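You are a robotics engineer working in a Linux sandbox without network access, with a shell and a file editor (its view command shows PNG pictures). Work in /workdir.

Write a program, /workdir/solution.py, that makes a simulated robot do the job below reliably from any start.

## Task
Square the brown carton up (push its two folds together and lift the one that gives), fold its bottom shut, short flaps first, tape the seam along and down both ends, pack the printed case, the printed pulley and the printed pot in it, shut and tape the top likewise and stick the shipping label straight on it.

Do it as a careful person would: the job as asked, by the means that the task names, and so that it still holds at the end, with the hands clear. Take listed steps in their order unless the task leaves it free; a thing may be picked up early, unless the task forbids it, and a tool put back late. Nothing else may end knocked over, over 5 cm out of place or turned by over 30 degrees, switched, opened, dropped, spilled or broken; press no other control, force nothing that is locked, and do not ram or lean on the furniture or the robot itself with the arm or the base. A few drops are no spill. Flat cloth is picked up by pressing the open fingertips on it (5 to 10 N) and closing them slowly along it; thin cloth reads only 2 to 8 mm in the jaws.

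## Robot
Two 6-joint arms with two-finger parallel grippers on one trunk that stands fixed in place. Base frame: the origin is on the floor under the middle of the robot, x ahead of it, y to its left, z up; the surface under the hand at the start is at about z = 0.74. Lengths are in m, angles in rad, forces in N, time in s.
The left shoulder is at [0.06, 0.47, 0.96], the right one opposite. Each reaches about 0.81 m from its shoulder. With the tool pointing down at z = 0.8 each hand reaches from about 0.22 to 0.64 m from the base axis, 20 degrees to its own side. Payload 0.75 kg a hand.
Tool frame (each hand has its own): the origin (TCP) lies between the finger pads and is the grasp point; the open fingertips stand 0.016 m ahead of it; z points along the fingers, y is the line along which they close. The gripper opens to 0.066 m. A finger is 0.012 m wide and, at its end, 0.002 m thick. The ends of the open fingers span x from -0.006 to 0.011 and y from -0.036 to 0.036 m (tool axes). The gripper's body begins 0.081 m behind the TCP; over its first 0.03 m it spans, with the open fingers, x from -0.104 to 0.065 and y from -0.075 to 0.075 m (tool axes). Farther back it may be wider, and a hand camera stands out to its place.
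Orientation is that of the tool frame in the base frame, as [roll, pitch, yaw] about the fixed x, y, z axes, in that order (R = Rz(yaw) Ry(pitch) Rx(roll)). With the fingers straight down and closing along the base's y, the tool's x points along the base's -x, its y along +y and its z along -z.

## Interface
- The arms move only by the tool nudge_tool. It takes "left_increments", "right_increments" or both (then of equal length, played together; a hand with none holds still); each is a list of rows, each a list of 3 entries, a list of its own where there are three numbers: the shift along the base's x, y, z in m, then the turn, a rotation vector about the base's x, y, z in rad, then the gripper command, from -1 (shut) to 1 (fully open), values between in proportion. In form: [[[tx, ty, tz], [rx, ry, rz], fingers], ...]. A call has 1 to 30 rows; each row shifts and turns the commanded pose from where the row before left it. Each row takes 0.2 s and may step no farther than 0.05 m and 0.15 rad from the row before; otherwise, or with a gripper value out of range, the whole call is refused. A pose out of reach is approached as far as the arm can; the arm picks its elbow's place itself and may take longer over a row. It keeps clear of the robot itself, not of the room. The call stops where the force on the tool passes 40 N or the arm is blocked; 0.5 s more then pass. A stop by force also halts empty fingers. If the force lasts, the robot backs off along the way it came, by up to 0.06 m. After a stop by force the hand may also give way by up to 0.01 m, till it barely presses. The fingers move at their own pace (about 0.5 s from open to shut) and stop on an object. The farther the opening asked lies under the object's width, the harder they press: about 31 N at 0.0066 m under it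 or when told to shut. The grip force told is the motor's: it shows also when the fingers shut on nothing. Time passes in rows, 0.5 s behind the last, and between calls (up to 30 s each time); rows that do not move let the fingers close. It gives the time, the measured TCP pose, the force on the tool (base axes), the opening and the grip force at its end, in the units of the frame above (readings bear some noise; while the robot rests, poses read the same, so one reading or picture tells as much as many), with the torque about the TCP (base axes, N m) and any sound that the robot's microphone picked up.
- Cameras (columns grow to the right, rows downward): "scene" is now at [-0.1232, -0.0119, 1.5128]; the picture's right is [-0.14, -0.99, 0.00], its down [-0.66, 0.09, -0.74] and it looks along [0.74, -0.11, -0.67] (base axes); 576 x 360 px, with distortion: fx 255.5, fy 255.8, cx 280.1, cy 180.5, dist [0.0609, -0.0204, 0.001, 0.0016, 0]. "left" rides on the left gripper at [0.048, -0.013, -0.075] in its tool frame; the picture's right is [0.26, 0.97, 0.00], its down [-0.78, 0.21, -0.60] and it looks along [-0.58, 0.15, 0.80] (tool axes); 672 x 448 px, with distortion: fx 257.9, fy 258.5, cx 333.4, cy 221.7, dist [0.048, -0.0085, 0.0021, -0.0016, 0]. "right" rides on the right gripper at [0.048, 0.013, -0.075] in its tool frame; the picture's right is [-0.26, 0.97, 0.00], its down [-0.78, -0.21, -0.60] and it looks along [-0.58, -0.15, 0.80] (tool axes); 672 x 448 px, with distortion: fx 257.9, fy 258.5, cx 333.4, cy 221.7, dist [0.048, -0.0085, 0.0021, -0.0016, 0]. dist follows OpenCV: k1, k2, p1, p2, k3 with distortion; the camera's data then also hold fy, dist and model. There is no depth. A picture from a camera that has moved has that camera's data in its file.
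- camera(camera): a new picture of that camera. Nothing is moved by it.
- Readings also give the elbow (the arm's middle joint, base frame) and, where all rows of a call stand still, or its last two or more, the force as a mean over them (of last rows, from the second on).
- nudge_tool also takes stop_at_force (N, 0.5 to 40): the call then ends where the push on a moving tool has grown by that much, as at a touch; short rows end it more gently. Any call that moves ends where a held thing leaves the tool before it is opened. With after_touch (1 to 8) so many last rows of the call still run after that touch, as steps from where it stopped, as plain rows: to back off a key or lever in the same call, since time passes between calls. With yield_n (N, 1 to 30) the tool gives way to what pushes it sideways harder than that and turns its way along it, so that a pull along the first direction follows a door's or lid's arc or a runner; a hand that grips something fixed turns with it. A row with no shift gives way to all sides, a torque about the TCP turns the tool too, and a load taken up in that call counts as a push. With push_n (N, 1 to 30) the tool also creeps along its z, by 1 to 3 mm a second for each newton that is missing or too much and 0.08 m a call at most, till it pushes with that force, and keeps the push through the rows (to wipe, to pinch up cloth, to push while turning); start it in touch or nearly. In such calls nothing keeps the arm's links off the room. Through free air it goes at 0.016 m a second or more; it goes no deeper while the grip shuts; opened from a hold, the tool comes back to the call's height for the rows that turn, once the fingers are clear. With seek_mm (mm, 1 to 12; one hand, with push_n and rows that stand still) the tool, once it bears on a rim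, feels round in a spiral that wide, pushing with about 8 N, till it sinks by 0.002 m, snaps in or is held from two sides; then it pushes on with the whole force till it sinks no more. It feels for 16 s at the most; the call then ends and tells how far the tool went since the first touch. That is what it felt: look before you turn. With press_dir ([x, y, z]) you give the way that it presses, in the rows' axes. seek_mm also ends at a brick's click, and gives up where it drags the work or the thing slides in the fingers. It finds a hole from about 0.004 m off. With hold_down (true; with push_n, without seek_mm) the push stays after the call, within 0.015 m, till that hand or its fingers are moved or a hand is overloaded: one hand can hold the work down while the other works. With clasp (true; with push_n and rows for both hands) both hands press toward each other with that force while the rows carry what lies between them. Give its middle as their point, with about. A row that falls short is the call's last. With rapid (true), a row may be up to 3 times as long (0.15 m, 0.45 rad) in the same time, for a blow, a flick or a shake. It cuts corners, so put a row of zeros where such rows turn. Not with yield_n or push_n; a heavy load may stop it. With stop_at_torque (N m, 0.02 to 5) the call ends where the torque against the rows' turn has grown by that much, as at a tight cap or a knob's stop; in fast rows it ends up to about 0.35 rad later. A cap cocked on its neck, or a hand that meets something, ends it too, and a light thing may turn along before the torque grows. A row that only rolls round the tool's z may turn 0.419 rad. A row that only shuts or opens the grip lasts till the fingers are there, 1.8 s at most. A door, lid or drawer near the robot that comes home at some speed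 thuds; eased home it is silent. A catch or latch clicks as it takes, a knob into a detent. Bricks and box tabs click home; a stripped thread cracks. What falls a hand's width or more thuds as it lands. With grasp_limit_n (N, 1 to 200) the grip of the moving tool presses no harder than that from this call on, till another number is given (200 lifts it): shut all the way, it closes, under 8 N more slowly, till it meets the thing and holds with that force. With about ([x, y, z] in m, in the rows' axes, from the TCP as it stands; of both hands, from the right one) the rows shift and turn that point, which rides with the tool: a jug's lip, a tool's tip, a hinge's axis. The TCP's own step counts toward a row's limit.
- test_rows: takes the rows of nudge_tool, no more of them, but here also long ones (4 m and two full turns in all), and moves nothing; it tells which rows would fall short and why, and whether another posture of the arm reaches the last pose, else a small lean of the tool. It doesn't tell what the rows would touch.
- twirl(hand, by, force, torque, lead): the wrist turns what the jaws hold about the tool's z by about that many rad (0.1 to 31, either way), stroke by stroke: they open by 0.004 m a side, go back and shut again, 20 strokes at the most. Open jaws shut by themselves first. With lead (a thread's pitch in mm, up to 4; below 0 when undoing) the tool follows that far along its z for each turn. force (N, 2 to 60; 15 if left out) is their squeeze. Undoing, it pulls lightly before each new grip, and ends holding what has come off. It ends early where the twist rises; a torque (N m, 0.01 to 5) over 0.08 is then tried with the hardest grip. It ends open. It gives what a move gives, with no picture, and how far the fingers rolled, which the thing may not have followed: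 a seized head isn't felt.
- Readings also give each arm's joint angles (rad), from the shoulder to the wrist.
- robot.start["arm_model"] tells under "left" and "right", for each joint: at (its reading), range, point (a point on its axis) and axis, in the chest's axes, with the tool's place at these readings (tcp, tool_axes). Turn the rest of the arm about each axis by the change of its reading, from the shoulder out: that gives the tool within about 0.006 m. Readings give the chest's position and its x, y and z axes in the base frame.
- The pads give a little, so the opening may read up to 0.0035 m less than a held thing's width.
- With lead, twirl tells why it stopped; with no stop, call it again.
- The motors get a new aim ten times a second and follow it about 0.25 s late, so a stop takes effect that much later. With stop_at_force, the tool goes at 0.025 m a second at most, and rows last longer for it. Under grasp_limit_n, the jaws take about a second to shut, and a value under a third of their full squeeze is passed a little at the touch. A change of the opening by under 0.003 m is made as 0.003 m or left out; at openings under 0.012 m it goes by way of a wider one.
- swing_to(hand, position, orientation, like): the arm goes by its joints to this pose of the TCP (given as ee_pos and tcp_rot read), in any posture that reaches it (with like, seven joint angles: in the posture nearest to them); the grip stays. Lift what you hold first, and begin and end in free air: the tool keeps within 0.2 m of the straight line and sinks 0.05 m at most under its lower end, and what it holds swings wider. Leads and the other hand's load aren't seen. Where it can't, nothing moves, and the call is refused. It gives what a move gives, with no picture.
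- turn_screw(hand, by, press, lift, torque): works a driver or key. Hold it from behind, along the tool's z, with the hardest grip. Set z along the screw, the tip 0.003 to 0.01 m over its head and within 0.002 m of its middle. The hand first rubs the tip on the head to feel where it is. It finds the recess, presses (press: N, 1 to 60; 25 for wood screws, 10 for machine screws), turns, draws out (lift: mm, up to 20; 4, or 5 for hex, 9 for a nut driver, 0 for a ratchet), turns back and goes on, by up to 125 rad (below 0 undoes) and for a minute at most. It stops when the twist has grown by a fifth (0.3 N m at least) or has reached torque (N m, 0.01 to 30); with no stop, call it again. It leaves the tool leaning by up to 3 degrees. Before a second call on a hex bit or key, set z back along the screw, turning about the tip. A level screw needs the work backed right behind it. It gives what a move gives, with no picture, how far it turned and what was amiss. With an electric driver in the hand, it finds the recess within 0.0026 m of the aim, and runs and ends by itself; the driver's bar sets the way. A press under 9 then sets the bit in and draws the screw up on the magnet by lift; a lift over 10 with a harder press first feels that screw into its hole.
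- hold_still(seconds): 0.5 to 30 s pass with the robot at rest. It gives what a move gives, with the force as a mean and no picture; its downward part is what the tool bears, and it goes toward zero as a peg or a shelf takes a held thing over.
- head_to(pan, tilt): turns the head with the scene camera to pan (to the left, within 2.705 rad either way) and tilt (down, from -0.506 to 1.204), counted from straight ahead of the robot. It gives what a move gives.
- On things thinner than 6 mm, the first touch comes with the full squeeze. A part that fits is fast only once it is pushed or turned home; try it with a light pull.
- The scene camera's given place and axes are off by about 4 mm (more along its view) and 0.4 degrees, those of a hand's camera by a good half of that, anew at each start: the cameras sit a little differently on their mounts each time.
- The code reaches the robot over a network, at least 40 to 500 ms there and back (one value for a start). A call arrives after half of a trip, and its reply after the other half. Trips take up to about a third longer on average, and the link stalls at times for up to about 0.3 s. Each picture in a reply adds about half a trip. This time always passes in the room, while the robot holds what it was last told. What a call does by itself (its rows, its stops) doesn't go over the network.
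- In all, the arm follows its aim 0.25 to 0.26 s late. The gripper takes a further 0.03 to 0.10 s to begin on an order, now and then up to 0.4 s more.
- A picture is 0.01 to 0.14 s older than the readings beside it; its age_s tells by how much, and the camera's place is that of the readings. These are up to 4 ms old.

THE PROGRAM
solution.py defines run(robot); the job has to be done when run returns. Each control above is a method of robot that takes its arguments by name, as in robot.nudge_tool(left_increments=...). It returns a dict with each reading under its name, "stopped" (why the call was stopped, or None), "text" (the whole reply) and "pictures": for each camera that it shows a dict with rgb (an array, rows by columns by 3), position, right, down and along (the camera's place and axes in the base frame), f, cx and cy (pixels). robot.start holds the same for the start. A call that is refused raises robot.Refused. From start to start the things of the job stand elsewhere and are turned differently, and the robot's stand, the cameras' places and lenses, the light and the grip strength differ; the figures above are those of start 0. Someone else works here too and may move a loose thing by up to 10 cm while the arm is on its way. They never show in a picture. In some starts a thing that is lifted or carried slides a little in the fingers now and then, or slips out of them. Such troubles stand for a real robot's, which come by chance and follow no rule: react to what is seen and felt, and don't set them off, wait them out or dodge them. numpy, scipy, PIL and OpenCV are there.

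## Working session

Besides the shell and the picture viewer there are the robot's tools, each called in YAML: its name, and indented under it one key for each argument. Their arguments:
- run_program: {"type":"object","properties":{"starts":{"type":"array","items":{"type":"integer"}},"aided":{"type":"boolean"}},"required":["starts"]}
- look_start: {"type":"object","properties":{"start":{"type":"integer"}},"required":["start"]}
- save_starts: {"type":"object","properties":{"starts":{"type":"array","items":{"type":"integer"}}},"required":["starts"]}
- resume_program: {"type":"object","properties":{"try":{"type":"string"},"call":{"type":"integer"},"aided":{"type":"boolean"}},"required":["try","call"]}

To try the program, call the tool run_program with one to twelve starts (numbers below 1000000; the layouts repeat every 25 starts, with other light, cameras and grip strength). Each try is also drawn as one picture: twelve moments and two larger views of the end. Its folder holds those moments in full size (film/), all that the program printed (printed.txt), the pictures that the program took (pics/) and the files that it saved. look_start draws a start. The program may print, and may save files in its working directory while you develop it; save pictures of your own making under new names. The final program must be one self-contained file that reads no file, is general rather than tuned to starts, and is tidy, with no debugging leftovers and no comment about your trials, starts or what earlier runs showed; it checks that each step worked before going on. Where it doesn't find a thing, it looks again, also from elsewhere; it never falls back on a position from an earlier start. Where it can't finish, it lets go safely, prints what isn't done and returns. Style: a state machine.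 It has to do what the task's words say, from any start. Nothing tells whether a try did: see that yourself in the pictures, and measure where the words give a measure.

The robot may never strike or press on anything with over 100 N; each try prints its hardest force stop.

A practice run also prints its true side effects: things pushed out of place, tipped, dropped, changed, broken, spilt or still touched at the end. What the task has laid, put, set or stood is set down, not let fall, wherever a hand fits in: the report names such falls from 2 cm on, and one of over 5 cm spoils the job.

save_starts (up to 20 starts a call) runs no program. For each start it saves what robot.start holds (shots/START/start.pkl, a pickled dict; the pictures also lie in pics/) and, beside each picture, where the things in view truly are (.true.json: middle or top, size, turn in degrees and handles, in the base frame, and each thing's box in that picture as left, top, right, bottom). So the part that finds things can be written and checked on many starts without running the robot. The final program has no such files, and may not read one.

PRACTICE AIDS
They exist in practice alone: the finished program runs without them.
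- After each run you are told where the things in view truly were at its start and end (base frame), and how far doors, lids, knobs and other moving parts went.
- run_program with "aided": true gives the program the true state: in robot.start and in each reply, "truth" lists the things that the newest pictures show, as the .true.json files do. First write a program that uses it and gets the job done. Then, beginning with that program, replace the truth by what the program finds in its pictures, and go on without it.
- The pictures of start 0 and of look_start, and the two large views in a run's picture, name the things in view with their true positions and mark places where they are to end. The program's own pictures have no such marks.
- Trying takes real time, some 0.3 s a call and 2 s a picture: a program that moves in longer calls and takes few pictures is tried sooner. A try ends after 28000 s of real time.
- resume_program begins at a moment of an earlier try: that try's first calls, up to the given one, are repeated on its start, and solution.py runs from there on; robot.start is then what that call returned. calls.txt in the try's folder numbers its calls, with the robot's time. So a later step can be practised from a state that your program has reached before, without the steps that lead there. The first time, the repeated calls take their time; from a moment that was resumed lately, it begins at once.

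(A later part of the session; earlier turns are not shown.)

```bash
cd /workdir; cat src/h_job.py | sed -n 420,790p
```

```text
        The next step makes up for what the arm lacks, and follows the surface that it presses on.
        """
        body, carton = self.body, self.carton
        body.arms["right"].point = self.hold.roller
        aim, force = vec(along, 0, height), vec(ahead, 0, -down)
        body.move(right=self.hold.pose(carton, aim + self.lack, lean, self.steer, carton.track @ force),
                  step=step, angle=0.05, push=dict(right=carton.track @ force))
        (p, R), (q, S) = body.where("right"), body.goal("right")
        off = (p - q + (R - S) @ self.hold.roller) @ carton.track
        place = aim + self.lack + off
        self.lack = np.clip(self.lack + 0.6 * np.where(np.abs(force) > 2, off, aim - place), -0.025, 0.025)
        gshow(self, f"{mm(aim)[::2]} at{mm(place)} lack{mm(self.lack)} st{deg(self.steer):.0f}", False)
        return place

    def sight_roller(self, place, reach=0.0):
        """How far the left hand's camera sees the roller from a place on the track, and the gun's tilt."""
        near = self.carton.lid + self.carton.track @ (place + 0.008 * X)
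        seen, tilt, score = find_roller(self.body.picture("left"), self.carton, near, reach)
        self.note("sight", (seen - near) @ self.carton.track, deg(tilt), score, None)
        if score < 0.3:
            raise Failed("the tape gun's roller is not where it should be")
        return seen - near, tilt

    def aim_gun(self):
        """Looks at the seam and at the gun, and puts right what is known of both."""
        body = self.body
        self.carton, score = find_seam(body.picture("left"), self.carton)
        self.note("seam", self.carton, score)
        self.lack, self.steer = np.zeros(3), 0.0
        for _ in range(4):
            place = self.roll(-0.15, 0.035, 6)
            off, tilt = self.sight_roller(place, 0.025)
            self.hold = Hold(self.hold.pivot - deg(tilt), self.hold.roller + off @ body.where("right")[1])
            if norm(off) < 0.003 and abs(tilt) < 0.025:
                break
        return "tape_first_half"

    def tape_first_half(self):
        """Up the far end, over its edge and along the seam. The roller runs like a wheel, so it is steered."""
        wall = -END - 0.012
        self.roll(-0.15, -0.038, -2, step=0.02)
        self.roll(-0.145, -0.038, -2)
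        for height in (-0.038, -0.034, -0.022, -0.01):
            held = self.roll(wall, height, -2, 3.2)[0]
        follow = self.lack[0]
        for height in np.arange(-0.004, 0.035, 0.004):
            self.lack[0] = follow
            place = self.roll(wall, height, -2, 3)
            if place[0] > held + 0.008 and height > 0:
                break
        else:
            raise Failed("the roller does not come over the edge")
        self.lack[0] = 0
        self.roll(-0.1, place[2], 0, 1.5)
        self.lack[2] = 0
        place = self.roll(-0.095, 0.012, 0, 0.5, 8)
        veer, expected = 0.0, None
        for along in (-0.07, -0.035, 0, 0.035, 0.035):
            aside = self.sight_roller(vec(place[0], 0, 0.012))[0] @ self.carton.n
            if expected is not None:
                veer = np.clip(veer + 0.4 * (aside - expected) / 0.035, -0.08, 0.08)
            self.steer = np.clip(-veer - aside / (0.05 if along > place[0] + 0.015 else 0.1), -0.14, 0.14)
            start, place = place, self.roll(along, 0.012, 4 + 100 * along * (along > -0.04), 0.5, 10)
            expected = aside + (self.steer + veer) * (place[0] - start[0])
        return "tape_second_half"

    def tape_second_half(self):
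        """The left hand makes way, and the roller goes on to the near end and down it."""
        body, carton = self.body, self.carton
        path = beside_path(carton)
        body.move(left=path[0], push=dict(left=0 * Z))
        body.move(left=path[1:-1], grip=dict(left=-1))
        body.move(left=path[-1], step=0.012, push=dict(left=-14 * Z))
        for along, lean in ((0.05, 22), (0.06, 36), (0.07, 47), (0.08, 47)):
            level = self.roll(along, 0.012, lean, 0.5, 8)[2]
        follow = self.lack[2]
        for along in np.arange(0.09, END + 0.045, 0.007):
            self.lack[2] = follow
            if self.roll(along, 0.012, 47, 0.5, 8)[2] < level - 0.006:
                break
        else:
            raise Failed("the roller does not go over the far edge")
        self.lack[::2], self.steer = 0, 0.0
        self.roll(END + 0.02, -0.024, 47)
        self.roll(END + 0.016, -0.024, 47)
        for height, force in ((-0.024, 2.5), (-0.022, 4.5), (-0.014, 4.5), (-0.03, 4.5), (-0.044, 4.5)):
            self.roll(END + 0.012, height, 47, -force)
        self.roll(END + 0.03, -0.044, 47)
        body.move(right=[self.hold.pose(carton, *stage) for stage in TAPE_WAY[-2:]], step=0.015)
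        gshow(self, "off")
        return "put_gun"

    def put_gun(self):
        body, arm = self.body, self.body.arms["right"]
        self.back_off("left")
        path = gun_path(self.gun_home, self.roll_side, self.hold.pivot)
        body.move(right=swung(path[-1], self.hold.pose(self.carton, (-0.12, 0, 0.06), 10), self.roll_side)[::-1])
        for pose in path[-2:1:-1]:
            body.move(right=pose, step=0.012)
            arm.load = max(0, arm.load[0] - 1), self.hold.middle
        body.grip(right=1)
        self.hold, self.gun_home = None, None
        body.move(right=path[1::-1])
        return "check_tape"

    def check_tape(self):
        """Looks whether the tape runs all along the seam and down both ends."""
        body, carton = self.body, self.carton
        looks = [looking(carton.lid + about_z(carton.yaw) @ vec(along, across, height), carton.lid + END * carton.u,
                         carton.yaw + roll)
                 for along, across, height, roll in itertools.product((0.22, 0.2), (-0.17, -0.21), (0.13, 0.16), (1.8, 1.3))]
        body.go(right=self.easiest("right", looks))
        far = body.picture("right")
        body.rest("right")
        carton = self.see_carton(*(carton.folded(90, angle) for angle in (90, 70, 45)))
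        scene = body.picture("scene")
        self.note_things(scene)
        down = np.outer((0.012, 0.03), Z)
        strip = np.hstack([tape_on(view, points, carton.n) for view, points in (
            (far, carton.lid + END * carton.u - down),
            (scene, carton.lid + np.outer(np.linspace(0.1, -0.1, 12), carton.u)),
            (scene, carton.lid - END * carton.u - down))])
        self.note("tape", strip / 10)
        if strip.min() < 0.06:
            return "fold_long"
        self.taped += 1
        return "turn_over" if carton.up < 0 else "place_shut"

    def span(self):
        """Distance between the fingertips of the two hands."""
        (p, R), (q, S) = map(self.body.where, HANDS)
        return norm(p + R @ TIP - q - S @ TIP)

    def turn_over(self):
        body = self.body
        start = self.choose_place(clasp, self.carton, np.arange(-40, 11, 5), check=lambda c: self.drag_way(c)[1] + 0.5)[0]
        self.note("goal", start)
        if not self.is_at(start):
            self.drag(start)
            return "turn_over"
        goal = self.plan_packing(Carton((0.39, 0.03), rad(-30), 1, 180 - start.shear, start.flaps))[0]
        goal = self.choose_place(clasp, goal, np.arange(-40, 11, 5),
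                                 check=lambda c: min(self.reach(turning_paths(start, c).items())))[0]
        self.note("goal", goal)
        paths = turning_paths(start, goal)
        body.go(grip=dict(left=1, right=1), **paths)
        body.move(**{h: paths[h][1] for h in HANDS})
        body.settle(*HANDS)
        self.check_carton()
        body.move(**{h: paths[h][2] for h in HANDS}, step=0.01)
        for middle, A, lean in turning_frames(start, goal):
            body.move(**clasping(middle, A, lean), step=0.015, angle=0.08,
                      push={h: -9 * side(h) * A[:, 1] for h in HANDS})
            cshow(self, lean)
            if self.span() < 0.148:
                raise Failed("the carton has slipped from the hands")
        self.carton = goal
        body.move(**{h: paths[h][-2] for h in HANDS}, step=0.006, push={h: 0 * Z for h in HANDS})
        body.move(**{h: paths[h][-1] for h in HANDS})
        body.rest()
        self.see_carton(shears=(-4, 0, 4))
        return "place_open"

    def seek_part(self):
        return "pick_part" if self.see_part(self.body.picture("scene"), self.unpacked[0]) else "check_part"

    def pick_part(self):
        body, name = self.body, self.unpacked[0]
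        way = self.pick_way(name, self.carton)[0]
        body.go(grip=dict(left=OPENING[name]), left=picking_path(name, self.parts[name][0], *way, self.slot_side))
        for attempt in range(6):
            was = self.parts[name][0]
            path = picking_path(name, was, *way, self.slot_side)
            body.move(left=path[1 + (attempt > 0)])
            body.settle("left")
            found = self.see_part(body.picture("left"), name)
            self.note(name, found and found[0] - was, found and deg(found[1]), way, body.robot.T["printed " + name]["centre"], body.robot.T["printed " + name]["yaw"], None)
            if not found or norm(found[0] - was) > (0.015 if attempt else 0.04):
                raise Failed("the %s is not under the hand" % name)
            if attempt and norm(found[0] - was) < 0.005:
                break
            if name == "case":
                way = heading(bearing(way[0]) + wrap(found[1] - bearing(way[0]), np.pi)), way[1]
        body.move(left=path[3], step=0.01)
        body.grip(left=-1)
        self.note("width", body.width("left"), None)
        if not GRASPED[name][0] < body.width("left") < GRASPED[name][1]:
            raise Failed("the %s is not in the fingers" % name)
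        self.carries = name
        body.move(left=shifted(path[3], 0.03 * Z), step=0.015)
        body.move(left=path[1::-1])
        return "put_part"

    def put_part(self):
        body, name = self.body, self.carries
        path = packing_path(self.see_carton(), name, self.slot_side)
        body.go(left=path)
        body.settle("left")
        self.check_carton()
        body.move(left=path[1:], step=0.015)
        self.note(body.width("left"), body.lag("left"))
        body.grip(left=-0.4 if name == "pot" else 1)
        self.carries = None
        body.move(left=path[-2::-1], step=0.02)
        return "check_part"

    def check_part(self):
        """Looks into the carton. If the part is not there, looks for it all round."""
        body, name, carton = self.body, self.unpacked[0], self.carton
        body.go(left=self.easiest("left", [
            looking(carton.foot + 0.27 * Z - 0.03 * heading(carton.yaw + roll), carton.foot, carton.yaw + roll)
            for roll in (0, -0.5, -1.0, -1.5)]))
        view = body.picture("left")
        inside = grid(carton.foot + 0.02 * Z, carton.u, carton.n, (0.22, 0.15), 0.002)
        area = view.sample(inside, coloured(view, name).astype(np.float32)).sum() * 0.002 ** 2
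        self.note(name, area * 1e4, body.robot.T["printed " + name])
        if area > 0.0005:
            self.unpacked.remove(name)
            self.room.boxes.pop(name, None)
            body.rest("left")
            self.see_carton()
            return "seek_part" if self.unpacked else "place_open"
        for stop in SURVEY:
            body.go(left=surveying("left", *stop))
            if self.see_part(body.picture("left"), name):
                return "pick_part"
        raise Failed("the %s is nowhere to be seen" % name)

    def easiest(self, hand, poses):
        return max(poses, key=lambda pose: self.reach([(hand, [pose])])[0])

    def place_shut(self):
        """Slides the sealed carton to where it is out of the way to the label, and both hands reach its lid."""
        self.peeling, goal = self.plan_labelling()
        self.note("goal", goal, self.peeling)
        if self.is_at(goal):
            return "take_label"
        self.drag(goal)
        return "take_label" if self.is_at(goal, 0.012) else "place_shut"

    def take_label(self):
        """Pinches the end that stands out over the feeder, and draws the label off."""
        body = self.body
        before = find_label(body.picture("scene"), *self.label)
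        middle, yaw = self.label
        body.go(right=looking(middle - 0.1 * heading(yaw) + 0.17 * Z, middle, yaw))
        *self.label, score = find_label(body.picture("right"), *self.label)
        self.note("label", self.label[0], deg(self.label[1]), score, before[2], body.robot.T["shipping label"], None)
        if score < 0.45:
            raise Failed("the label is not on its feeder")
        path = peeling_path(self.label, *self.peeling)
        body.go(grip=dict(right=0), right=path)
        body.move(right=path[1])
        body.settle("right")
        after = find_label(body.picture("scene"), *self.label)
        self.note("again", after[0] - before[0], after[2], None)
        if norm(after[0] - before[0]) > 0.008:
            raise Failed("the feeder has been moved")
        body.move(right=path[2], step=0.012)
        body.grip(right=-1)
        body.move(right=path[3:], step=0.012)
        self.carries = "label"
        return "lay_label"

    def lay_label(self):
        """Sets the label straight over the lid, lays it down, and holds its far end while the fingers draw out."""
        body, grasp = self.body, self.peeling[0]
        middle, yaw = place = label_place(self.see_carton())
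        strokes = smoothing_path(self.carton)
        body.go(right=laying_path(place, grasp))
        for _ in range(3):
            body.move(right=laying_path(place, grasp)[1])
            body.settle("right")
            seen, way, score = find_label(body.picture("scene"), middle + 0.099 * Z, yaw, 0.025, 25, 13)
            self.note("hangs", seen - middle, deg(way - yaw), score, body.robot.T["shipping label"], deg(yaw), None)
            if score < 0.2:
                self.carries = None
                raise Failed("the label is not in the fingers")
            if abs(way - yaw) < rad(2.5) and norm((seen - middle)[:2]) < 0.008:
                break
            place = middle + about_z(yaw - way) @ ((place[0] - seen) * LEVEL), place[1] + yaw - way
        path = laying_path(place, grasp)
        body.go(grip=dict(left=0), left=strokes)
        body.move(right=path[2], step=0.015)
        body.settle("right")
        self.check_carton()
        body.move(right=path[3:6], step=0.008)
        body.move(left=strokes[1])
        body.move(left=strokes[2], step=0.01, push=dict(left=-9 * Z))
        body.grip(right=-0.7)
        self.carries = None
        body.move(right=path[6], step=0.008)
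        body.move(right=path[7])
        body.rest("right")
        return "smooth_label"

    def smooth_label(self):
        body = self.body
        strokes = smoothing_path(self.carton)
        body.move(left=strokes[3:-2], step=0.008)
        body.move(left=strokes[-2], push=dict(left=0 * Z))
        body.move(left=strokes[-1])
        body.rest("left")
        middle, yaw = label_place(self.see_carton())
        seen, way, score = find_label(body.picture("scene"), middle, yaw, 0.03, 20)
        self.note("label", seen - middle, deg(way - yaw), score, body.robot.T["shipping label"])
        if score < 0.3 or abs(way - yaw) > rad(8):
            print("Not done: the label does not lie straight on the lid.")
        return None

    def back_off(self, hand):
        """Lifts an empty hand off whatever it touches, and takes it to its resting place."""
        body, arm = self.body, self.body.arms[hand]
        p, R = body.goal(hand)
        up, inward = max(0.05, self.carton.top + 0.04 - p[2]) * Z, -from_shoulder(hand, p)
        for path in ([(p + 0.03 * Z, R), (p + up + back * inward, R)] for back in (0, 0.03, 0.08)):
            if arm.follow(densify([(p, R)] + path))[1] > -0.1:
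                body.move(**{hand: path[0]}, push={hand: 0 * Z}, step=0.012)
                body.move(**{hand: path[1]})
                break
        arm.push = np.zeros(3)
        body.rest(hand)

    def recover(self):
        """After a step has gone wrong: sees to what the hands still hold, or gets them clear."""
        body = self.body
        if self.hold and body.width("right") > 0.015:
            place = (body.goal("right")[0] + body.goal("right")[1] @ self.hold.roller - self.carton.lid) @ self.carton.track
            body.shift("right", max(0.005, 0.04 - place[2]) * Z, push=dict(right=0 * Z), step=0.012)
            return "put_gun"
        if self.carries == "label":
            body.shift("right", 0.06 * Z)
            return "lay_label"
        if self.carries and body.width("left") > 0.6 * GRASPED[self.carries][0]:
            self.back_off("left")
            return "put_part"
        self.hold = self.carries = None
        body.arms["right"].load = 0.0, TIP
        body.grip(**{h: max(body.arms[h].grip, min(1, body.width(h) / 0.033 - 0.5)) for h in HANDS})
        for h in HANDS:
            self.back_off(h)
        return "take_stock"

    def take_stock(self):
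        """Looks at how things stand, and tells the step to go on from."""
        now = self.carton
        self.note_things(self.body.picture("scene"))
        if not now.up:
            carton = self.see_carton(*(now.but(shear=shear) for shear in (2, 12, 25, 45, 65, 85)),
                                     shears=(-5, 0, 5))
            return "stand_up" if carton.shear > 68 else "open_up" if carton.shear > 8 else "place_flat"
        if self.taped == 2:
            self.see_carton()
            return "place_shut"
        if self.taped == 1 and now.up < 0:
            self.see_carton()
            return "turn_over"
        carton = self.see_carton(*(now.folded(*angles) for angles in (
            (0, 0), (90, 0), (90, 25), (90, 50), (90, 75), (90, 90))), shears=(-8, 0, 8))
        return "fold_long" if carton.flaps[carton.up > 0][0] else "place_open"

    def note(self, *what):
        pass
```

```bash
cd /workdir; cat src/g_paths.py
```

```text
# ---------------------------------------------------------------- paths of the hands

def side(hand):
    return 1 if hand == "left" else -1


def from_shoulder(hand, point):
    return unit((point - vec(0.06, 0.47 * side(hand), 0)) * LEVEL)


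def looking(place, target, roll):
    """Tool pose that puts the hand's camera at a place, with a point in the free part of its picture."""
    R = axes(target - place, -heading(roll)) @ about_y(rad(16))
    return place - R @ vec(0.048, 0, -0.075), R


def surveying(hand, place, target, roll):
    mirror = vec(1, side(hand), 1)
    return looking(mirror * place, mirror * (*target, TABLE), roll * side(hand))


def drag_paths(stops, height=0.0):
    """Shut fingertips on the flat or the sealed carton, as it goes through these places."""
    paths = {}
    for h in HANDS:
        points = [(c.lid - 0.003 * Z if c.up else c.foot + 0.012 * Z) - 0.09 * side(h) * c.u + height * Z
                  for c in stops]
        paths[h] = [tip_at(p, tilted(from_shoulder(h, p), np.clip(250 * (norm(
            (p - vec(0.06, 0.47 * side(h), 0)) * LEVEL) - 0.47), 12, 45))) for p in points]
    return paths


def opened(carton, slide, shear=90):
    """The lying carton at a stage of its opening. It slides to the right, which makes room on its left."""
    along = [slide * np.interp(s, (20, 80), (0, 1)) + 0.075 * np.cos(rad(s)) for s in (carton.shear, shear)]
    return carton.but(place=carton.centre + (along[1] - along[0]) * carton.u, shear=shear)


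def fold_poses(carton, slide, shear, gap=0.0, lift=0.0):
    """Open fingers at the two folds of the opening carton, so far off them and over them.

    The flat carton gives only if it is pushed at the height of its creases. Later the right fingers'
    sides bear on their fold from above, so that they can go on alone once the walls stand upright.
    """
    u, a = carton.u, rad(shear)
    left_fold = opened(carton, slide, shear).foot - (0.11 + 0.075 * np.cos(a)) * u
    right_fold = left_fold + (0.22 + 0.15 * np.cos(a) + 0.002 * np.sin(a)) * u + (0.0027 + 0.153 * np.sin(a)) * Z
    lean = np.interp(shear, (45, 85), (20, 44))
    depth = np.interp(shear, (25, 45, 85), (0, 0.008, 0.014))
    return {"left": tip_at(left_fold - gap * u + (lift + 0.01 * np.sin(rad(lean))) * Z,
                           tilted(u, lean), vec(-0.001, 0, 0.016)),
            "right": tip_at(right_fold + gap * u + lift * Z, tilted(-u, np.interp(shear, (20, 45, 85), (24, 5, -12))),
                            vec(-0.001 - 0.21 * depth, 0, 0.016 - depth))}


def stand_frames(tube, goal):
    """Middle and axes of the carton while it is lifted and turned bottom up."""
    frames = []
    for angle, height in ((0, 0.0785), (16, 0.135), (35, 0.18), (60, 0.18), (92, 0.16), (92, 0.12)):
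        f = np.clip((angle - 16) / 74, 0, 1)
        frames.append((tube.foot + (goal.foot - tube.foot) * f + height * Z,
                       about_z(wrap(goal.yaw - tube.yaw) * f) @ turn(tube.u, -rad(angle)) @ tube.R))
    return frames


def stand_path(tube, goal):
    """The left hand takes the upper bottom flap of the lying carton, and stands the carton up by it."""
    a = rad(50)
    held = axes(vec(np.sin(a), np.cos(a), 0), vec(np.cos(a), -np.sin(a), 0))
    grasp = vec(0.075 * np.cos(rad(tube.shear)), -0.098, 0.075 * np.sin(rad(tube.shear)) + 0.002)
    path = [tip_at(middle + R @ grasp, R @ held, vec(0.004, 0, 0.008)) for middle, R in stand_frames(tube, goal)]
    path[0] = tip_at(tube.centre + tube.R @ grasp, path[1][1], vec(0.004, 0, 0.008))
    back = -0.075 * tube.R @ held[:, 2]
    return [shifted(path[0], back + 0.08 * Z), shifted(path[0], back + 0.012 * Z)] + path


def short_flap_paths(carton):
    """The inner fingertip of each open hand bends a short flap in, until the hand straddles flap and wall."""
    hinge, paths = carton.centre + Carton.SHORT_HINGE * Z, {h: [] for h in HANDS}
    for h, (inward, height) in itertools.product(HANDS, (
            (-0.035, 0.1), (-0.025, 0.062), (0, 0.06), (0.026, 0.048), (0.04, 0.025), (0.042, 0), (0.035, -0.03))):
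        out, late = -side(h) * carton.u, np.interp(inward, (-0.025, 0.026), (0, 1))
        lean = -0.21 * out + 0.1 * carton.n if h == "left" else -0.21 * late * out + (0.45 - 0.21 * late) * carton.n
        R = axes(lean - Z, carton.n)
        inner = vec(0.004, -0.034 * np.sign(R[:, 1] @ out), 0.016)
        paths[h].append(tip_at(hinge + (0.11 - inward) * out + height * Z, R, inner))
    return paths


def over_lid(carton, way, lean, *places):
    """Poses with the fingertips at places along the lid, across it and over it.

    The tool leans toward a direction that is counted from the carton's length.
    """
    R = tilted(heading(carton.yaw + rad(way)), lean)
    return [tip_at(carton.lid + np.array(place) @ np.array([carton.u, carton.n, Z]), R) for place in places]


def long_flap_paths(carton):
    """The right hand backs the carton up while the left folds the far flap; then the right folds the near
    one, and the left takes over both with open fingers."""
    return [("right", over_lid(carton, 90, 38, (-0.02, -0.12, 0.11), (-0.02, -0.12, 0.026), (-0.02, -0.083, 0.026))),
            ("left", over_lid(carton, -18, 40, (-0.04, 0.125, 0.12), (-0.04, 0.125, 0.056), (-0.04, 0.048, 0.054),
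                              (-0.04, 0.02, 0.042), (-0.04, 0.012, 0.026), (-0.04, 0.024, 0))),
            ("right", over_lid(carton, 90, 38, (-0.02, -0.115, 0.026), (0, -0.115, 0.06), (0, -0.058, 0.058),
                               (0, -0.032, 0.044), (0, -0.023, 0.026), (0, -0.03, 0),
                               (0, -0.03, 0.04), (0, -0.12, 0.1))),
            ("left", over_lid(carton, -18, 40, (-0.04, 0.038, 0.076))
             + over_lid(carton, 0, 35, (-0.09, 0.004, 0.076), (-0.09, 0.002, 0)))]


class Hold:
    """How the tape gun sits in the right hand: its nose sinks as it is lifted."""
    GRASP = vec(-0.061, -0.016, -0.003)
    WEIGHT, GIVE = 4.5, 0.13                        # N, and rad for each N m about the roll's axis

    def __init__(self, pivot=37, roller=None):
        self.pivot = pivot
        self.R = about_y(-rad(pivot)) * (1, -1, -1)
        self.middle = self.R @ (0.025 * X - self.GRASP)
        self.roller = self.R @ (ROLLER - self.GRASP) if roller is None else roller

    def pose(self, carton, place, lean, steer=0.0, force=np.zeros(3)):
        """The roller at a place on the carton's track, the handle leaning ahead.

        The pads give, so the hand turns farther than the gun when the roller presses.
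        """
        G = about_z(-steer) @ axes(-carton.n, -Z * np.cos(rad(lean)) + carton.u * np.sin(rad(lean)))
        p, R = tip_at(carton.lid + carton.track @ place, G @ self.R.T, self.roller)
        torque = np.cross(R @ self.roller, force) + np.cross(R @ self.middle, self.WEIGHT * Z)
        return p, turn(carton.n, self.GIVE * torque @ carton.n) @ R


def gun_path(gun, roll=0, pivot=35):
    """From over the lying gun down to its handle, and up again while its nose stays on the table.

    The wrist is near one end of its roll; `roll` tells which, if that is settled.
    """
    middle, yaw = gun
    grasp = middle + about_z(yaw) @ Hold.GRASP
    askew = wrap(yaw - bearing(from_shoulder("right", grasp)))
    roll = np.copysign(1, roll or askew)
    way = heading(yaw - askew + roll * max(roll * askew, rad(11)))
    R = axes(-Z, way)
    path = [(grasp + height * Z, R) for height in (0.13, 0.045, 0)]
    for angle in (12, 25, *np.linspace(pivot, 70, 4)):
        a = rad(angle)
        path.append((grasp + (0.214 * np.sin(a) + 0.026 * (np.cos(a) - 1)) * Z,
                     turn(np.cross(Z, way), rad(max(0, angle - pivot))) @ R))
    return path + [shifted(path[-1], 0.04 * Z)]


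def swung(first, last, way):
    """From one pose to another by a turn round the vertical, to the left (1) or to the right (-1).

    It rises first and travels late.
    """
    angle = way * (way * (bearing(last[1][:, 1]) - bearing(first[1][:, 1])) % (2 * np.pi))
    return [(first[0] + (last[0] - first[0]) * (f * f, f * f, min(1, 1.5 * f)),
             about_z(angle * f) @ between(first, (last[0], about_z(-angle) @ last[1]), f)[1])
            for f in np.linspace(0, 1, 16)]


def clasping(middle, A, lean, gap=0.0):
    """Open fingertips of both hands on the long walls of the carton, whose axes are A.

    The tips hold only while they stand nearly square on the card.
    """
    poses = {}
    for h, roll in zip(HANDS, (163, 25)):
        out, line = side(h) * Y, about_y(rad(roll)) @ X
        z = np.cross(out, line) * np.sin(rad(lean)) - out * np.cos(rad(lean))
        poses[h] = tip_at(middle + A @ ((Carton.WIDTH / 2 + Carton.BOARD + gap) * out - 0.02 * Z),
                          A @ axes(z, np.cross(line, z)))
    return poses


def turning_frames(start, goal):
    """Middle and axes of the carton, and the hands' lean, while it is turned over in the air."""
    high = vec(0.385, -0.01, 0.98)
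    stages = ([(start.centre + height * Z, start.yaw, 0, -12) for height in (0, 0.06)]
              + [(high, rad(-15), 45 * k, 4 * k - 8) for k in range(5)]
              + [(goal.centre + height * Z, goal.yaw, 180, 12) for height in (0.08, 0.015, -0.002)])
    return [(middle, about_z(yaw) @ about_y(-rad(angle)), lean) for middle, yaw, angle, lean in stages]


def turning_paths(start, goal):
    frames = turning_frames(start, goal)
    (a, A, first), (b, B, last) = frames[0], frames[-1]
    poses = ([clasping(a + 0.1 * Z, A, first - 20, 0.025), clasping(a, A, first, 0.015)]
             + [clasping(*frame) for frame in frames]
             + [clasping(b + 0.005 * Z, B, last, 0.015), clasping(b + 0.13 * Z, B, last + 25, 0.03)])
    return {h: [pose[h] for pose in poses] for h in HANDS}


def holding(name, foot, way, lean, sign):
    """The left hand on a part whose foot is at a point. The pot is taken by its wall, to this side of it."""
    return tip_at(foot + (PART_SIZES[name][2] - 0.012) * Z, tilted(way, lean),
                  vec(0.004, 0.023 * sign * (name == "pot"), 0.006))


def picking_path(name, foot, way, lean, sign):
    return [holding(name, foot + height * Z - back * way, way, lean, sign)
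            for height, back in ((0.19, 0.03), (0.09, 0.02), (0.04, 0.005), (0, 0))]


OPENING = {"case": 1, "pulley": 1, "pot": -0.05}
GRASPED = {"case": (0.045, 0.056), "pulley": (0.044, 0.055), "pot": (0.002, 0.012)}
# Places along and across the carton, near its middle, where the short flaps do not sweep.
SLOTS = {"case": (0, 0.03), "pulley": (-0.028, -0.035), "pot": (0.028, -0.035)}


def packing_path(carton, name, sign):
    """The gripper is too broad to go in upright: it leans, and sets the part down by the wall it points at."""
    along, across = SLOTS[name] * vec(1, sign)
    path = []
    for f, height, roll in ((0.2, 0.21, 16), (0.6, 0.17, 10), (1, 0.11, 0), (1, 0.017, 0)):
        p, R = holding(name, carton.foot + f * (along * carton.u + across * carton.n) + height * Z,
                       np.sign(across) * carton.n, 25, sign)
        path.append((p, turn(carton.n, -rad(roll)) @ R))
    return path


def towing_paths(stops):
    """The left hand pinches the left short flap of the standing carton, as that goes through these places."""
    return {"left": [tip_at(c.centre - 0.112 * c.u + (Carton.SHORT_HINGE + Carton.FLAP - 0.022) * Z,
                            tilted(c.up * c.rise, 10 if c.up > 0 else 24)) for c in stops]}


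def beside_path(carton):
    """The left hand makes way for the tape gun, and holds the lid down next to the seam."""
    return (over_lid(carton, 0, 35, (-0.095, 0.002, 0.03), (-0.115, 0.05, 0.07), (-0.09, 0.12, 0.07))
            + over_lid(carton, -50, 50, (-0.01, 0.09, 0.04), (-0.01, 0.055, 0.025), (-0.01, 0.055, 0)))


def pinching(label, grasp, pitch, ahead=0.0, back=0.0, height=0.0):
    """The right hand on the near end of a label that lies at (middle, bearing); or so far from there.

    grasp tells how many degrees askew the hand points, and to which side its camera stands.
    """
    (middle, yaw), (askew, roll) = label, grasp
    way, a = heading(yaw), rad(pitch)
    R = turn(way * np.sin(a) + Z * np.cos(a), rad(askew)) @ axes(way * np.cos(a) - Z * np.sin(a), roll * np.cross(Z, way))
    return tip_at(middle + (0.017 - LABEL_SIZE[0] / 2 + ahead) * way - back * R[:, 2] + height * Z, R)


LABEL_PLACE = vec(-0.008, -0.03, 0)       # on the right half of the lid, along the seam


def label_place(carton):
    return carton.lid + about_z(carton.yaw) @ LABEL_PLACE, carton.yaw


def peeling_path(label, grasp, pitch):
    return [pinching(label, grasp, pitch, *stage) for stage in (
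        (0, 0.05, 0.12), (0, 0.05), (), (-0.03, 0, 0.02), (-0.05, 0, 0.07), (-0.05, 0, 0.17))]


def laying_path(place, grasp):
    """The hanging end lands first, and stays where it is while the hand sinks. Then the fingers draw out."""
    return [pinching(place, grasp, *stage) for stage in (
        (20, 0.012, 0, 0.13), (-3, 0, 0, 0.11), (18, 0.014, 0, 0.065), (18, 0.014, 0, 0.05), (22, 0.005, 0, 0.03),
        (27, 0.001, 0, 0.014), (27, 0, 0.035, 0.008), (27, 0, 0.05, 0.12))]


def smoothing_path(carton):
    """The left fingertips come down on the label's far end, and stroke it down to and fro."""
    return over_lid(carton, -45, 52, *(LABEL_PLACE + np.array([
        (0, 0.14, 0.1), (0.03, 0, 0.04), (0.03, 0, 0), (0.03, 0.014, 0), (-0.036, 0.014, 0), (-0.036, -0.014, 0),
        (0.036, -0.014, 0), (0.036, -0.014, 0.03), (0, 0.14, 0.1)])))


END = Carton.LENGTH / 2 + Carton.BOARD
# The roller's way: its place on the track, and the lean of the gun.
TAPE_WAY = (((-0.15, 0, 0.035), 6), ((-0.15, 0, -0.045), -2), ((-0.125, 0, 0.02), -2), ((0.035, 0, 0.012), 8),
            ((0.08, 0, 0.012), 47), ((0.13, 0, 0.012), 47), ((0.15, 0, -0.05), 47), ((0.15, 0, 0.05), 28))


# ---------------------------------------------------------------- plans
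# A plan gives the points of the room that a piece of work takes up, and its (hand, path) pairs.

def shape(*cartons):
    return np.vstack([carton.edges(0.04)[0] for carton in cartons])


def opening(carton, slide):
    shears = [carton.shear] + [s for s in (20, 45, 65, 85, 110, 135) if s > carton.shear]
    stages = [(carton.shear, 0.025, 0.09), (carton.shear, 0.025)] + [(s,) for s in shears]
    poses = [fold_poses(carton, slide, *stage) for stage in stages]
    tube = opened(carton, slide)
    return (shape(*(opened(carton, slide, shear) for shear in shears)),
            [("left", [pose["left"] for pose in poses[:-2]]), ("right", [pose["right"] for pose in poses]),
             ("left", stand_path(tube, tube)[:4])])


def closing(carton, _):
    roller = carton.lid + np.array([(a, b, -0.068) for a in (-0.16, 0.14, 0.17) for b in (-0.035, 0.035)]) @ (
        np.array([carton.u, carton.n, Z]))
    moves = [("right", [Hold(40).pose(carton, *stage) for stage in TAPE_WAY]), ("left", beside_path(carton))]
    moves += list(short_flap_paths(carton).items()) + long_flap_paths(carton)
    return np.vstack([shape(carton), roller]), moves + (clasp(carton, _)[1] if carton.up < 0 else [])


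def clasp(carton, _):
    paths = turning_paths(carton, carton)
    return shape(carton), [(h, paths[h][:4] if carton.up < 0 else paths[h][-5:]) for h in HANDS]


def packing(carton, sign):
    return shape(carton), [("left", packing_path(carton, name, sign)) for name in SLOTS]


def labelling(carton, grasp):
    return shape(carton), [("right", laying_path(label_place(carton), grasp)), ("left", smoothing_path(carton))]
```

```bash
cd /workdir; cat src/a_base.py src/b_arm.py
```

```text
"""Squares up a flat carton, tapes its bottom, packs three parts, tapes its top and labels it."""
import itertools

import cv2
import numpy as np
from scipy import ndimage, optimize
from scipy.spatial.transform import Rotation

X, Y, Z = np.eye(3)
LEVEL = np.array([1.0, 1.0, 0.0])
HANDS = ("left", "right")
TABLE = 0.74
TIP = np.array([0.004, 0.0, 0.016])     # middle of the fingertips' ends, tool frame
rad, deg, norm = np.radians, np.degrees, np.linalg.norm


class Failed(Exception):
    """A step did not have the result it should have."""


# ---------------------------------------------------------------- geometry

def vec(*values):
    return np.array(values, float)


def unit(v):
    return np.asarray(v, float) / norm(v)


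def heading(angle):
    return vec(np.cos(angle), np.sin(angle), 0)


def bearing(v):
    return float(np.arctan2(v[1], v[0]))


def wrap(angle, period=2 * np.pi):
    return (angle + period / 2) % period - period / 2


def spin(rotvec):
    return cv2.Rodrigues(np.asarray(rotvec, float))[0]


def turn(axis, angle):
    return spin(unit(axis) * angle)


def rotvec(R):
    return Rotation.from_matrix(R).as_rotvec()


def axes(z, x):
    """Rotation with this z axis, and its x axis as near to x as can be."""
    z = unit(z)
    x = unit(x - z * (x @ z))
    return np.column_stack([x, np.cross(z, x), z])


def tilted(way, degrees):
    """Tool leaning from straight down toward a level direction, camera underneath."""
    a = rad(degrees)
    return axes(way * np.sin(a) - Z * np.cos(a), -way * np.cos(a) - Z * np.sin(a))


def tip_at(point, R, tip=TIP):
    """Tool pose that puts a point of the tool at a point of the room."""
    return point - R @ tip, R


def shifted(pose, by):
    return pose[0] + by, pose[1]


def between(a, b, f):
    return a[0] + (b[0] - a[0]) * f, spin(rotvec(b[1] @ a[1].T) * f) @ a[1]


def about_y(a):
    c, s = np.cos(a), np.sin(a)
    return np.array([[c, 0, s], [0, 1, 0], [-s, 0, c]])


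def about_z(a):
    c, s = np.cos(a), np.sin(a)
    return np.array([[c, -s, 0], [s, c, 0], [0, 0, 1]])


# ---------------------------------------------------------------- arms

class Arm:
    """Kinematics of one arm, and the allowance that its soft, sticky joints need.

    Joint angles are counted about +z, +y, +y, +z, +y, +z of the upright arm.
    """
    JOINTS = [0, 1, 3, 4, 5, 6]
    FRICTION = vec(0.0033, 0.017, 0.008, 0.0038, 0.0055, 0.004)     # rad that a joint trails
    SAG = vec(0, 0.045, 0.015, 0.05, 0.02, 0)                       # rad for each metre of lever
    GIVE = vec(0.008, 0.004, 0.0045, 0.024, 0.014, 0.06)            # rad for each N m

    def __init__(self, name, model, chest):
        self.name = name
        mirror = np.sign(model["axis"][0][2])
        self.signs = vec(mirror, 1, 1, mirror, 1, mirror)
        self.limits = np.sort(np.array(model["range"])[self.JOINTS] * self.signs[:, None])
        points = np.array(model["point"])[self.JOINTS] + chest
        self.shoulder = points[1]
        upper = points[2] - points[1]
        self.upper = norm(upper)
        self.crook = np.arctan2(norm(upper[:2]), upper[2]) - model["at"][1]
        self.fore = norm(points[4] - points[2])
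        self.hand = norm(np.array(model["tcp"]) + chest - points[4])
        self.goal = self.q = self.sent = None       # wanted joints, reached joints, commanded pose
        self.way = np.zeros(6)                      # last direction of each joint
        self.trim = np.zeros(6)
        self.offset = np.zeros(6)                   # true joints less read joints
        self.mount = np.zeros(6)                    # shift and turn of the hand's camera
        self.load = 0.0, TIP                        # weight carried, and its place in the tool's axes
        self.push, self.point = np.zeros(3), TIP    # force to bring to bear, and where
        self.grip = 1.0

    def chain(self, q):
        """Tool pose, and the 6 x 6 Jacobian about the TCP."""
        base = about_z(q[0])
        elbow = self.shoulder + base @ about_y(q[1] + self.crook)[:, 2] * self.upper
        fore = base @ about_y(q[1] + q[2])
        wrist = elbow + fore[:, 2] * self.fore
        rolled = fore @ about_z(q[3])
        R = rolled @ about_y(q[4]) @ about_z(q[5])
        p = wrist + R[:, 2] * self.hand
        lines = np.array([Z, base[:, 1], base[:, 1], fore[:, 2], rolled[:, 1], R[:, 2]])
        points = np.array([self.shoulder, self.shoulder, elbow, wrist, wrist, wrist])
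        return (p, R), np.vstack([np.cross(lines, p - points).T, lines.T])

    def pose(self, q=None):
        return self.chain(self.goal if q is None else q)[0]

    def solve(self, pose, bend):
        """Joints for a pose, or an array of them, with the wrist bent to this side; or as near as they get."""
        p, R = pose
        x, y, z = np.moveaxis(p - R[..., 2] * self.hand - self.shoulder, -1, 0)
        cos = np.clip((x * x + y * y + z * z - self.upper ** 2 - self.fore ** 2) / (2 * self.upper * self.fore), -1, 0.96)
        elbow, pan = np.arccos(cos), np.arctan2(y, x)
        lift = np.arctan2(np.hypot(x, y), z) - np.arctan2(self.fore * np.sin(elbow), self.upper + self.fore * cos)
        c0, s0, c, s = (f(a)[..., None] for a in (pan, lift + elbow) for f in (np.cos, np.sin))
        ahead, aside = c0 * R[..., 0, :] + s0 * R[..., 1, :], c0 * R[..., 1, :] - s0 * R[..., 0, :]
        under, along = c * ahead - s * R[..., 2, :], s * ahead + c * R[..., 2, :]
        return np.stack([pan, lift - self.crook, elbow + self.crook,
                         np.arctan2(bend * aside[..., 2], bend * under[..., 2]),
                         bend * np.arccos(np.clip(along[..., 2], -1, 1)),
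                         np.arctan2(bend * along[..., 1], -bend * along[..., 0])], -1)

    def resting(self, bend=1):
        """Joints that hold the hand high up and out of the head's view."""
        q = self.solve((vec(0.33, 0.45 * np.sign(self.shoulder[1]), 1.16), tilted(X, 25)), 1)
        return q if bend > 0 else q + (0, 0.3, 0.6, 0, -1.85, 0)

    def follow(self, poses):
        """Joints along a dense path that begins where the arm is, and their margin."""
        poses = tuple(map(np.array, zip(*poses)))
        path = np.unwrap(np.vstack([self.goal, self.solve(poses, np.sign(self.goal[4]))]), axis=0)[1:]
        return path, self.margin(path, poses)

    def margin(self, path, poses):
        """Least distance of joints from their limits and from a straight wrist (rad), and from full stretch (dm)."""
        p, R = poses
        spare = self.upper + self.fore - 0.007 - norm(p - R[..., 2] * self.hand - self.shoulder, axis=-1)
        return np.minimum(np.minimum(path - self.limits[:, 0], self.limits[:, 1] - path).min(-1),
                          np.minimum(10 * spare, np.abs(path[..., 4]) - 0.1)).min(0)

    def margins(self, poses, shifts=np.zeros((1, 3))):
        """The margins along a path for the two bends of the wrist, for each shift of the path."""
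        p, R = map(np.array, zip(*densify(poses, 0.05, 0.2)))
        poses = p[:, None] + shifts, R[:, None]
        return np.array([self.margin(np.unwrap(self.solve(poses, bend), axis=0), poses) for bend in (1, -1)])

    def camera(self, view, offset, mount):
        """Where the hand's camera was for a picture, given the errors of the joints and its mount."""
        (p0, R0), (p, R) = self.pose(view.joints), self.pose(view.joints + offset)
        return (p + R @ (R0.T @ (view.given[0] - p0) + mount[:3]),
                R @ spin(mount[3:]) @ R0.T @ view.given[1])

    def command(self, q, last):
        """The pose to command so that the arm, coming from `last`, gets to q."""
        self.way = np.clip(self.way + (q - last) / 0.003, -1, 1)
        (_, R), J = self.chain(q)
        torque = sum(np.r_[force, np.cross(R @ point, force)] @ J
                     for force, point in ((self.load[0] * Z, self.load[1]), (self.push, self.point)))
        q = q + self.FRICTION * self.way + self.SAG * J[2] + self.GIVE * torque + self.trim
        return self.pose(np.clip(q - self.offset, self.limits[:, 0] + 0.005, self.limits[:, 1] - 0.005))


def densify(poses, step=0.03, angle=0.12):
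    dense = [poses[0]]
    for a, b in zip(poses, poses[1:]):
        n = int(max(norm(b[0] - a[0]) / step, norm(rotvec(b[1] @ a[1].T)) / angle)) + 1
        dense += [between(a, b, (i + 1) / n) for i in range(n)]
    return dense


class Body:
    """Moves the two arms and keeps the newest readings."""

    def __init__(self, robot):
        self.robot = robot
        chest = np.array(robot.start["chest position"], float)
        self.arms = {h: Arm(h, robot.start["arm_model"][h], chest) for h in HANDS}
        self.heard = []
        self.gains = {}                             # colour balance of each camera
        self.head = None                            # corrected pose of the head's camera
        self.take(robot.start)
        for arm in self.arms.values():
            arm.goal, arm.sent = arm.q, arm.pose(arm.q)

    def take(self, reply):
        self.reply = {k: v for k, v in reply.items() if k != "pictures"}
        for h, arm in self.arms.items():
            arm.q = np.array(reply[h + "_joint angles"])[Arm.JOINTS] * arm.signs + arm.offset
        for line in reply["text"].splitlines():
            if line.startswith("heard:"):
                self.heard += [word.strip() for word in line[6:].split(",")]

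    def where(self, hand):
        return self.arms[hand].pose(self.arms[hand].q)

    def goal(self, hand):
        return self.arms[hand].pose()

    def lag(self, hand):
        """How far the fingertips stand off the place they were sent to."""
        (p, R), (p0, R0) = self.where(hand), self.goal(hand)
        return p + R @ TIP - p0 - R0 @ TIP

    def width(self, hand):
        return self.reply[hand + "_gripper_width"]

    def force(self, hand):
        return np.array(self.reply[hand + "_ft_force"])

    def play(self, paths, grip=None, push=None, again=2):
        """Runs joint paths, one row each 0.2 s. A shorter path waits at its end.

        Meanwhile the hands' pushes change evenly to those given.
        """
        for h, value in (grip or {}).items():
            self.arms[h].grip = value
            paths.setdefault(h, [self.arms[h].goal])
        for h in push or {}:
            paths.setdefault(h, [self.arms[h].goal] * 4)
        count = max(len(path) for path in paths.values())
        paths = {h: np.array(path)[np.minimum(np.arange(count), len(path) - 1)] for h, path in paths.items()}
        rows = {h: [] for h in paths}
        for i in range(count):
            steps = {}
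            for h, path in paths.items():
                arm = self.arms[h]
                arm.push = arm.push + ((push or {}).get(h, arm.push) - arm.push) / (count - i)
                aim = arm.command(path[i], arm.goal)
                steps[h] = aim[0] - arm.sent[0], rotvec(aim[1] @ arm.sent[1].T)
                arm.goal, arm.sent = path[i], aim
            n = int(max(max(norm(d) / 0.049, norm(a) / 0.148) for d, a in steps.values())) + 1
            for h, (d, a) in steps.items():
                rows[h] += [[(d / n).tolist(), (a / n).tolist(), float(self.arms[h].grip)]] * n
        for i in range(0, len(rows[h]), 30):
            self.take(self.robot.nudge_tool(**{h + "_increments": r[i:i + 30] for h, r in rows.items()}))
            if self.reply["stopped"] or "out of reach" in self.reply["text"]:
                return self.resume(paths, again)

    def resume(self, paths, again):
        """After a stop. In a stretched arm mere friction can read as a large force; such an arm goes on slowly."""
        arms, why = {h: self.arms[h] for h in paths}, self.reply["stopped"] or "out of reach"
        push = {h: arm.push for h, arm in arms.items()}
        for arm in arms.values():
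            arm.goal, arm.sent = arm.q, arm.pose(arm.q - arm.offset)
            arm.way, arm.push = np.zeros(6), np.zeros(3)
        if not again or not any(h in why and arm.q[2] < 1.25 for h, arm in arms.items()):
            raise Failed("an arm was stopped: " + why)
        done = sum(norm(paths[h] - arm.q, axis=1) for h, arm in arms.items()).argmin()
        self.play({h: np.vstack([np.linspace(a, b, 4)[1:] for a, b in zip([arm.q, *paths[h][done:]], paths[h][done:])])
                   for h, arm in arms.items()}, push=push, again=again - 1)

    def move(self, left=None, right=None, step=0.03, angle=0.11, grip=None, push=None):
        """Straight lines through poses; the hands reach their nth poses together."""
        ways = {h: [w] if isinstance(w, tuple) else list(w)
                for h, w in zip(HANDS, (left, right)) if w is not None}
        last = {h: self.goal(h) for h in ways}
        dense = {h: [] for h in ways}
        for k in range(max(map(len, ways.values()), default=0)):
            aim = {h: w[min(k, len(w) - 1)] for h, w in ways.items()}
            n = int(max(max(norm(aim[h][0] - last[h][0]) / step,
                            norm(rotvec(aim[h][1] @ last[h][1].T)) / angle) for h in ways)) + 1
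            for h in ways:
                dense[h] += [between(last[h], aim[h], (i + 1) / n) for i in range(n)]
            last = aim
        paths = {}
        for h in ways:
            paths[h], margin = self.arms[h].follow(dense[h])
            if margin < -0.2:
                raise Failed("the %s arm cannot follow its path" % h)
        self.play(paths, grip, push)

    def shift(self, hand, by, **options):
        self.move(**{hand: shifted(self.goal(hand), by)}, **options)

    def grip(self, **values):
        self.play({}, values)

    def press(self, **forces):
        self.play({}, push=forces)

    def settle(self, *hands, tolerance=0.002):
        """In free air: learns what the arms still lack, and makes it up."""
        for attempt in range(3):
            off = [h for h in hands if norm(self.lag(h)) > tolerance]
            if not off:
                return
            for h in off:
                arm = self.arms[h]
                error = arm.goal - arm.q
                wrong = np.abs(error) > 0.002
                # a joint that merely ran on at the end of a quick move tells nothing
                arm.trim = np.clip(arm.trim + 0.8 * error * wrong * ((error * arm.way > 0) | (attempt > 0)),
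                                   -0.08, 0.08)
                arm.way = np.where(wrong, np.sign(error), arm.way)
            self.play({h: [self.arms[h].goal] for h in off})

    def touch(self, *hands, way=-Z, step=0.0025, most=0.025):
        """Steps on until the hands bear on something."""
        free = {h: self.lag(h) @ way for h in hands}
        for _ in range(int(most / step)):
            before = {h: self.lag(h) @ way for h in free}
            self.move(**{h: shifted(self.goal(h), step * way) for h in free})
            now = {h: self.lag(h) @ way for h in free}
            free = {h: max(free[h], now[h]) for h in free
                    if (before[h] - now[h] < 0.6 * step or min(free[h], 0) - now[h] < 0.003)
                    and -self.force(h) @ way < 17}
            if not free:
                return
        raise Failed("nothing was felt where something should be")

    def swing(self, hand, q):
        """By the robot's own planner; the only way to bend the wrist to its other side."""
        arm = self.arms[hand]
        p, R = arm.pose(q - arm.offset)
        way = np.sign(q - arm.q)
        self.take(self.robot.swing_to(
            hand=hand, position=p.tolist(), orientation=Rotation.from_matrix(R).as_euler("xyz").tolist(),
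            like=np.insert(q * arm.signs, 2, 0).tolist()))
        arm.goal, arm.sent, arm.way = q, (p, R), way
        if np.abs(arm.q - q).max() > 0.3:
            raise Failed("the %s arm did not reach its posture" % hand)

    def posture(self, hand, poses):
        """The joints at the first pose from which the whole path can be followed best."""
        arm = self.arms[hand]
        margin, bend = max(zip(arm.margins(poses)[:, 0], (1, -1)),
                           key=lambda m: min(m[0], 0.2) + 0.1 * (m[1] * arm.goal[4] > 0 and m[0] > 0))
        if margin < -0.15:
            raise Failed("the %s arm cannot reach there" % hand)
        return arm.solve(poses[0], bend)

    def route(self, hand, q):
        """Joint path to q: the fingertips go straight while the wrist joints turn evenly."""
        arm = self.arms[hand]
        q0, p0, p1 = arm.goal, arm.pose()[0], arm.pose(q)[0]
        n = int(max(np.abs(q - q0)[3:].sum() / 0.2, np.abs(q - q0).max() / 0.11, norm(p1 - p0) / 0.04)) + 2
        path = []
        for f in np.arange(1, n + 1) / n:
            now = q0 + (q - q0) * f
            for _ in range(4):
                (p, _), J = arm.chain(now)
                J = J[:3, :3]
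                now[:3] += J.T @ np.linalg.solve(J @ J.T + 1e-3 * np.eye(3), p0 + (p1 - p0) * f - p)
                now[2] = max(now[2], min(q0[2], q[2], 0.7))
            path.append(now)
        return path

    def go(self, grip=None, **targets):
        """Through free air to joint postures, or to the beginning of paths."""
        paths = {}
        for h, target in targets.items():
            q = target if isinstance(target, np.ndarray) else self.posture(
                h, [target] if isinstance(target, tuple) else target)
            arm = self.arms[h]
            if q[4] * arm.goal[4] < 0:
                self.play({h: self.route(h, arm.resting(arm.goal[4]))})
                self.swing(h, arm.resting(q[4]))
            paths[h] = self.route(h, q)
        self.play(paths, grip)

    def rest(self, *hands):
        self.go(**{h: self.arms[h].resting() for h in hands or HANDS})

    def picture(self, camera):
        view = View(self.robot.camera(camera=camera)["pictures"][camera], self.gains.get(camera, 1.0))
        if camera in HANDS:
            arm = self.arms[camera]
            view.joints = arm.q - arm.offset
            view.p, view.R = arm.camera(view, arm.offset, arm.mount)
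        elif self.head is not None:
            view.p, view.R = self.head
        return view
```

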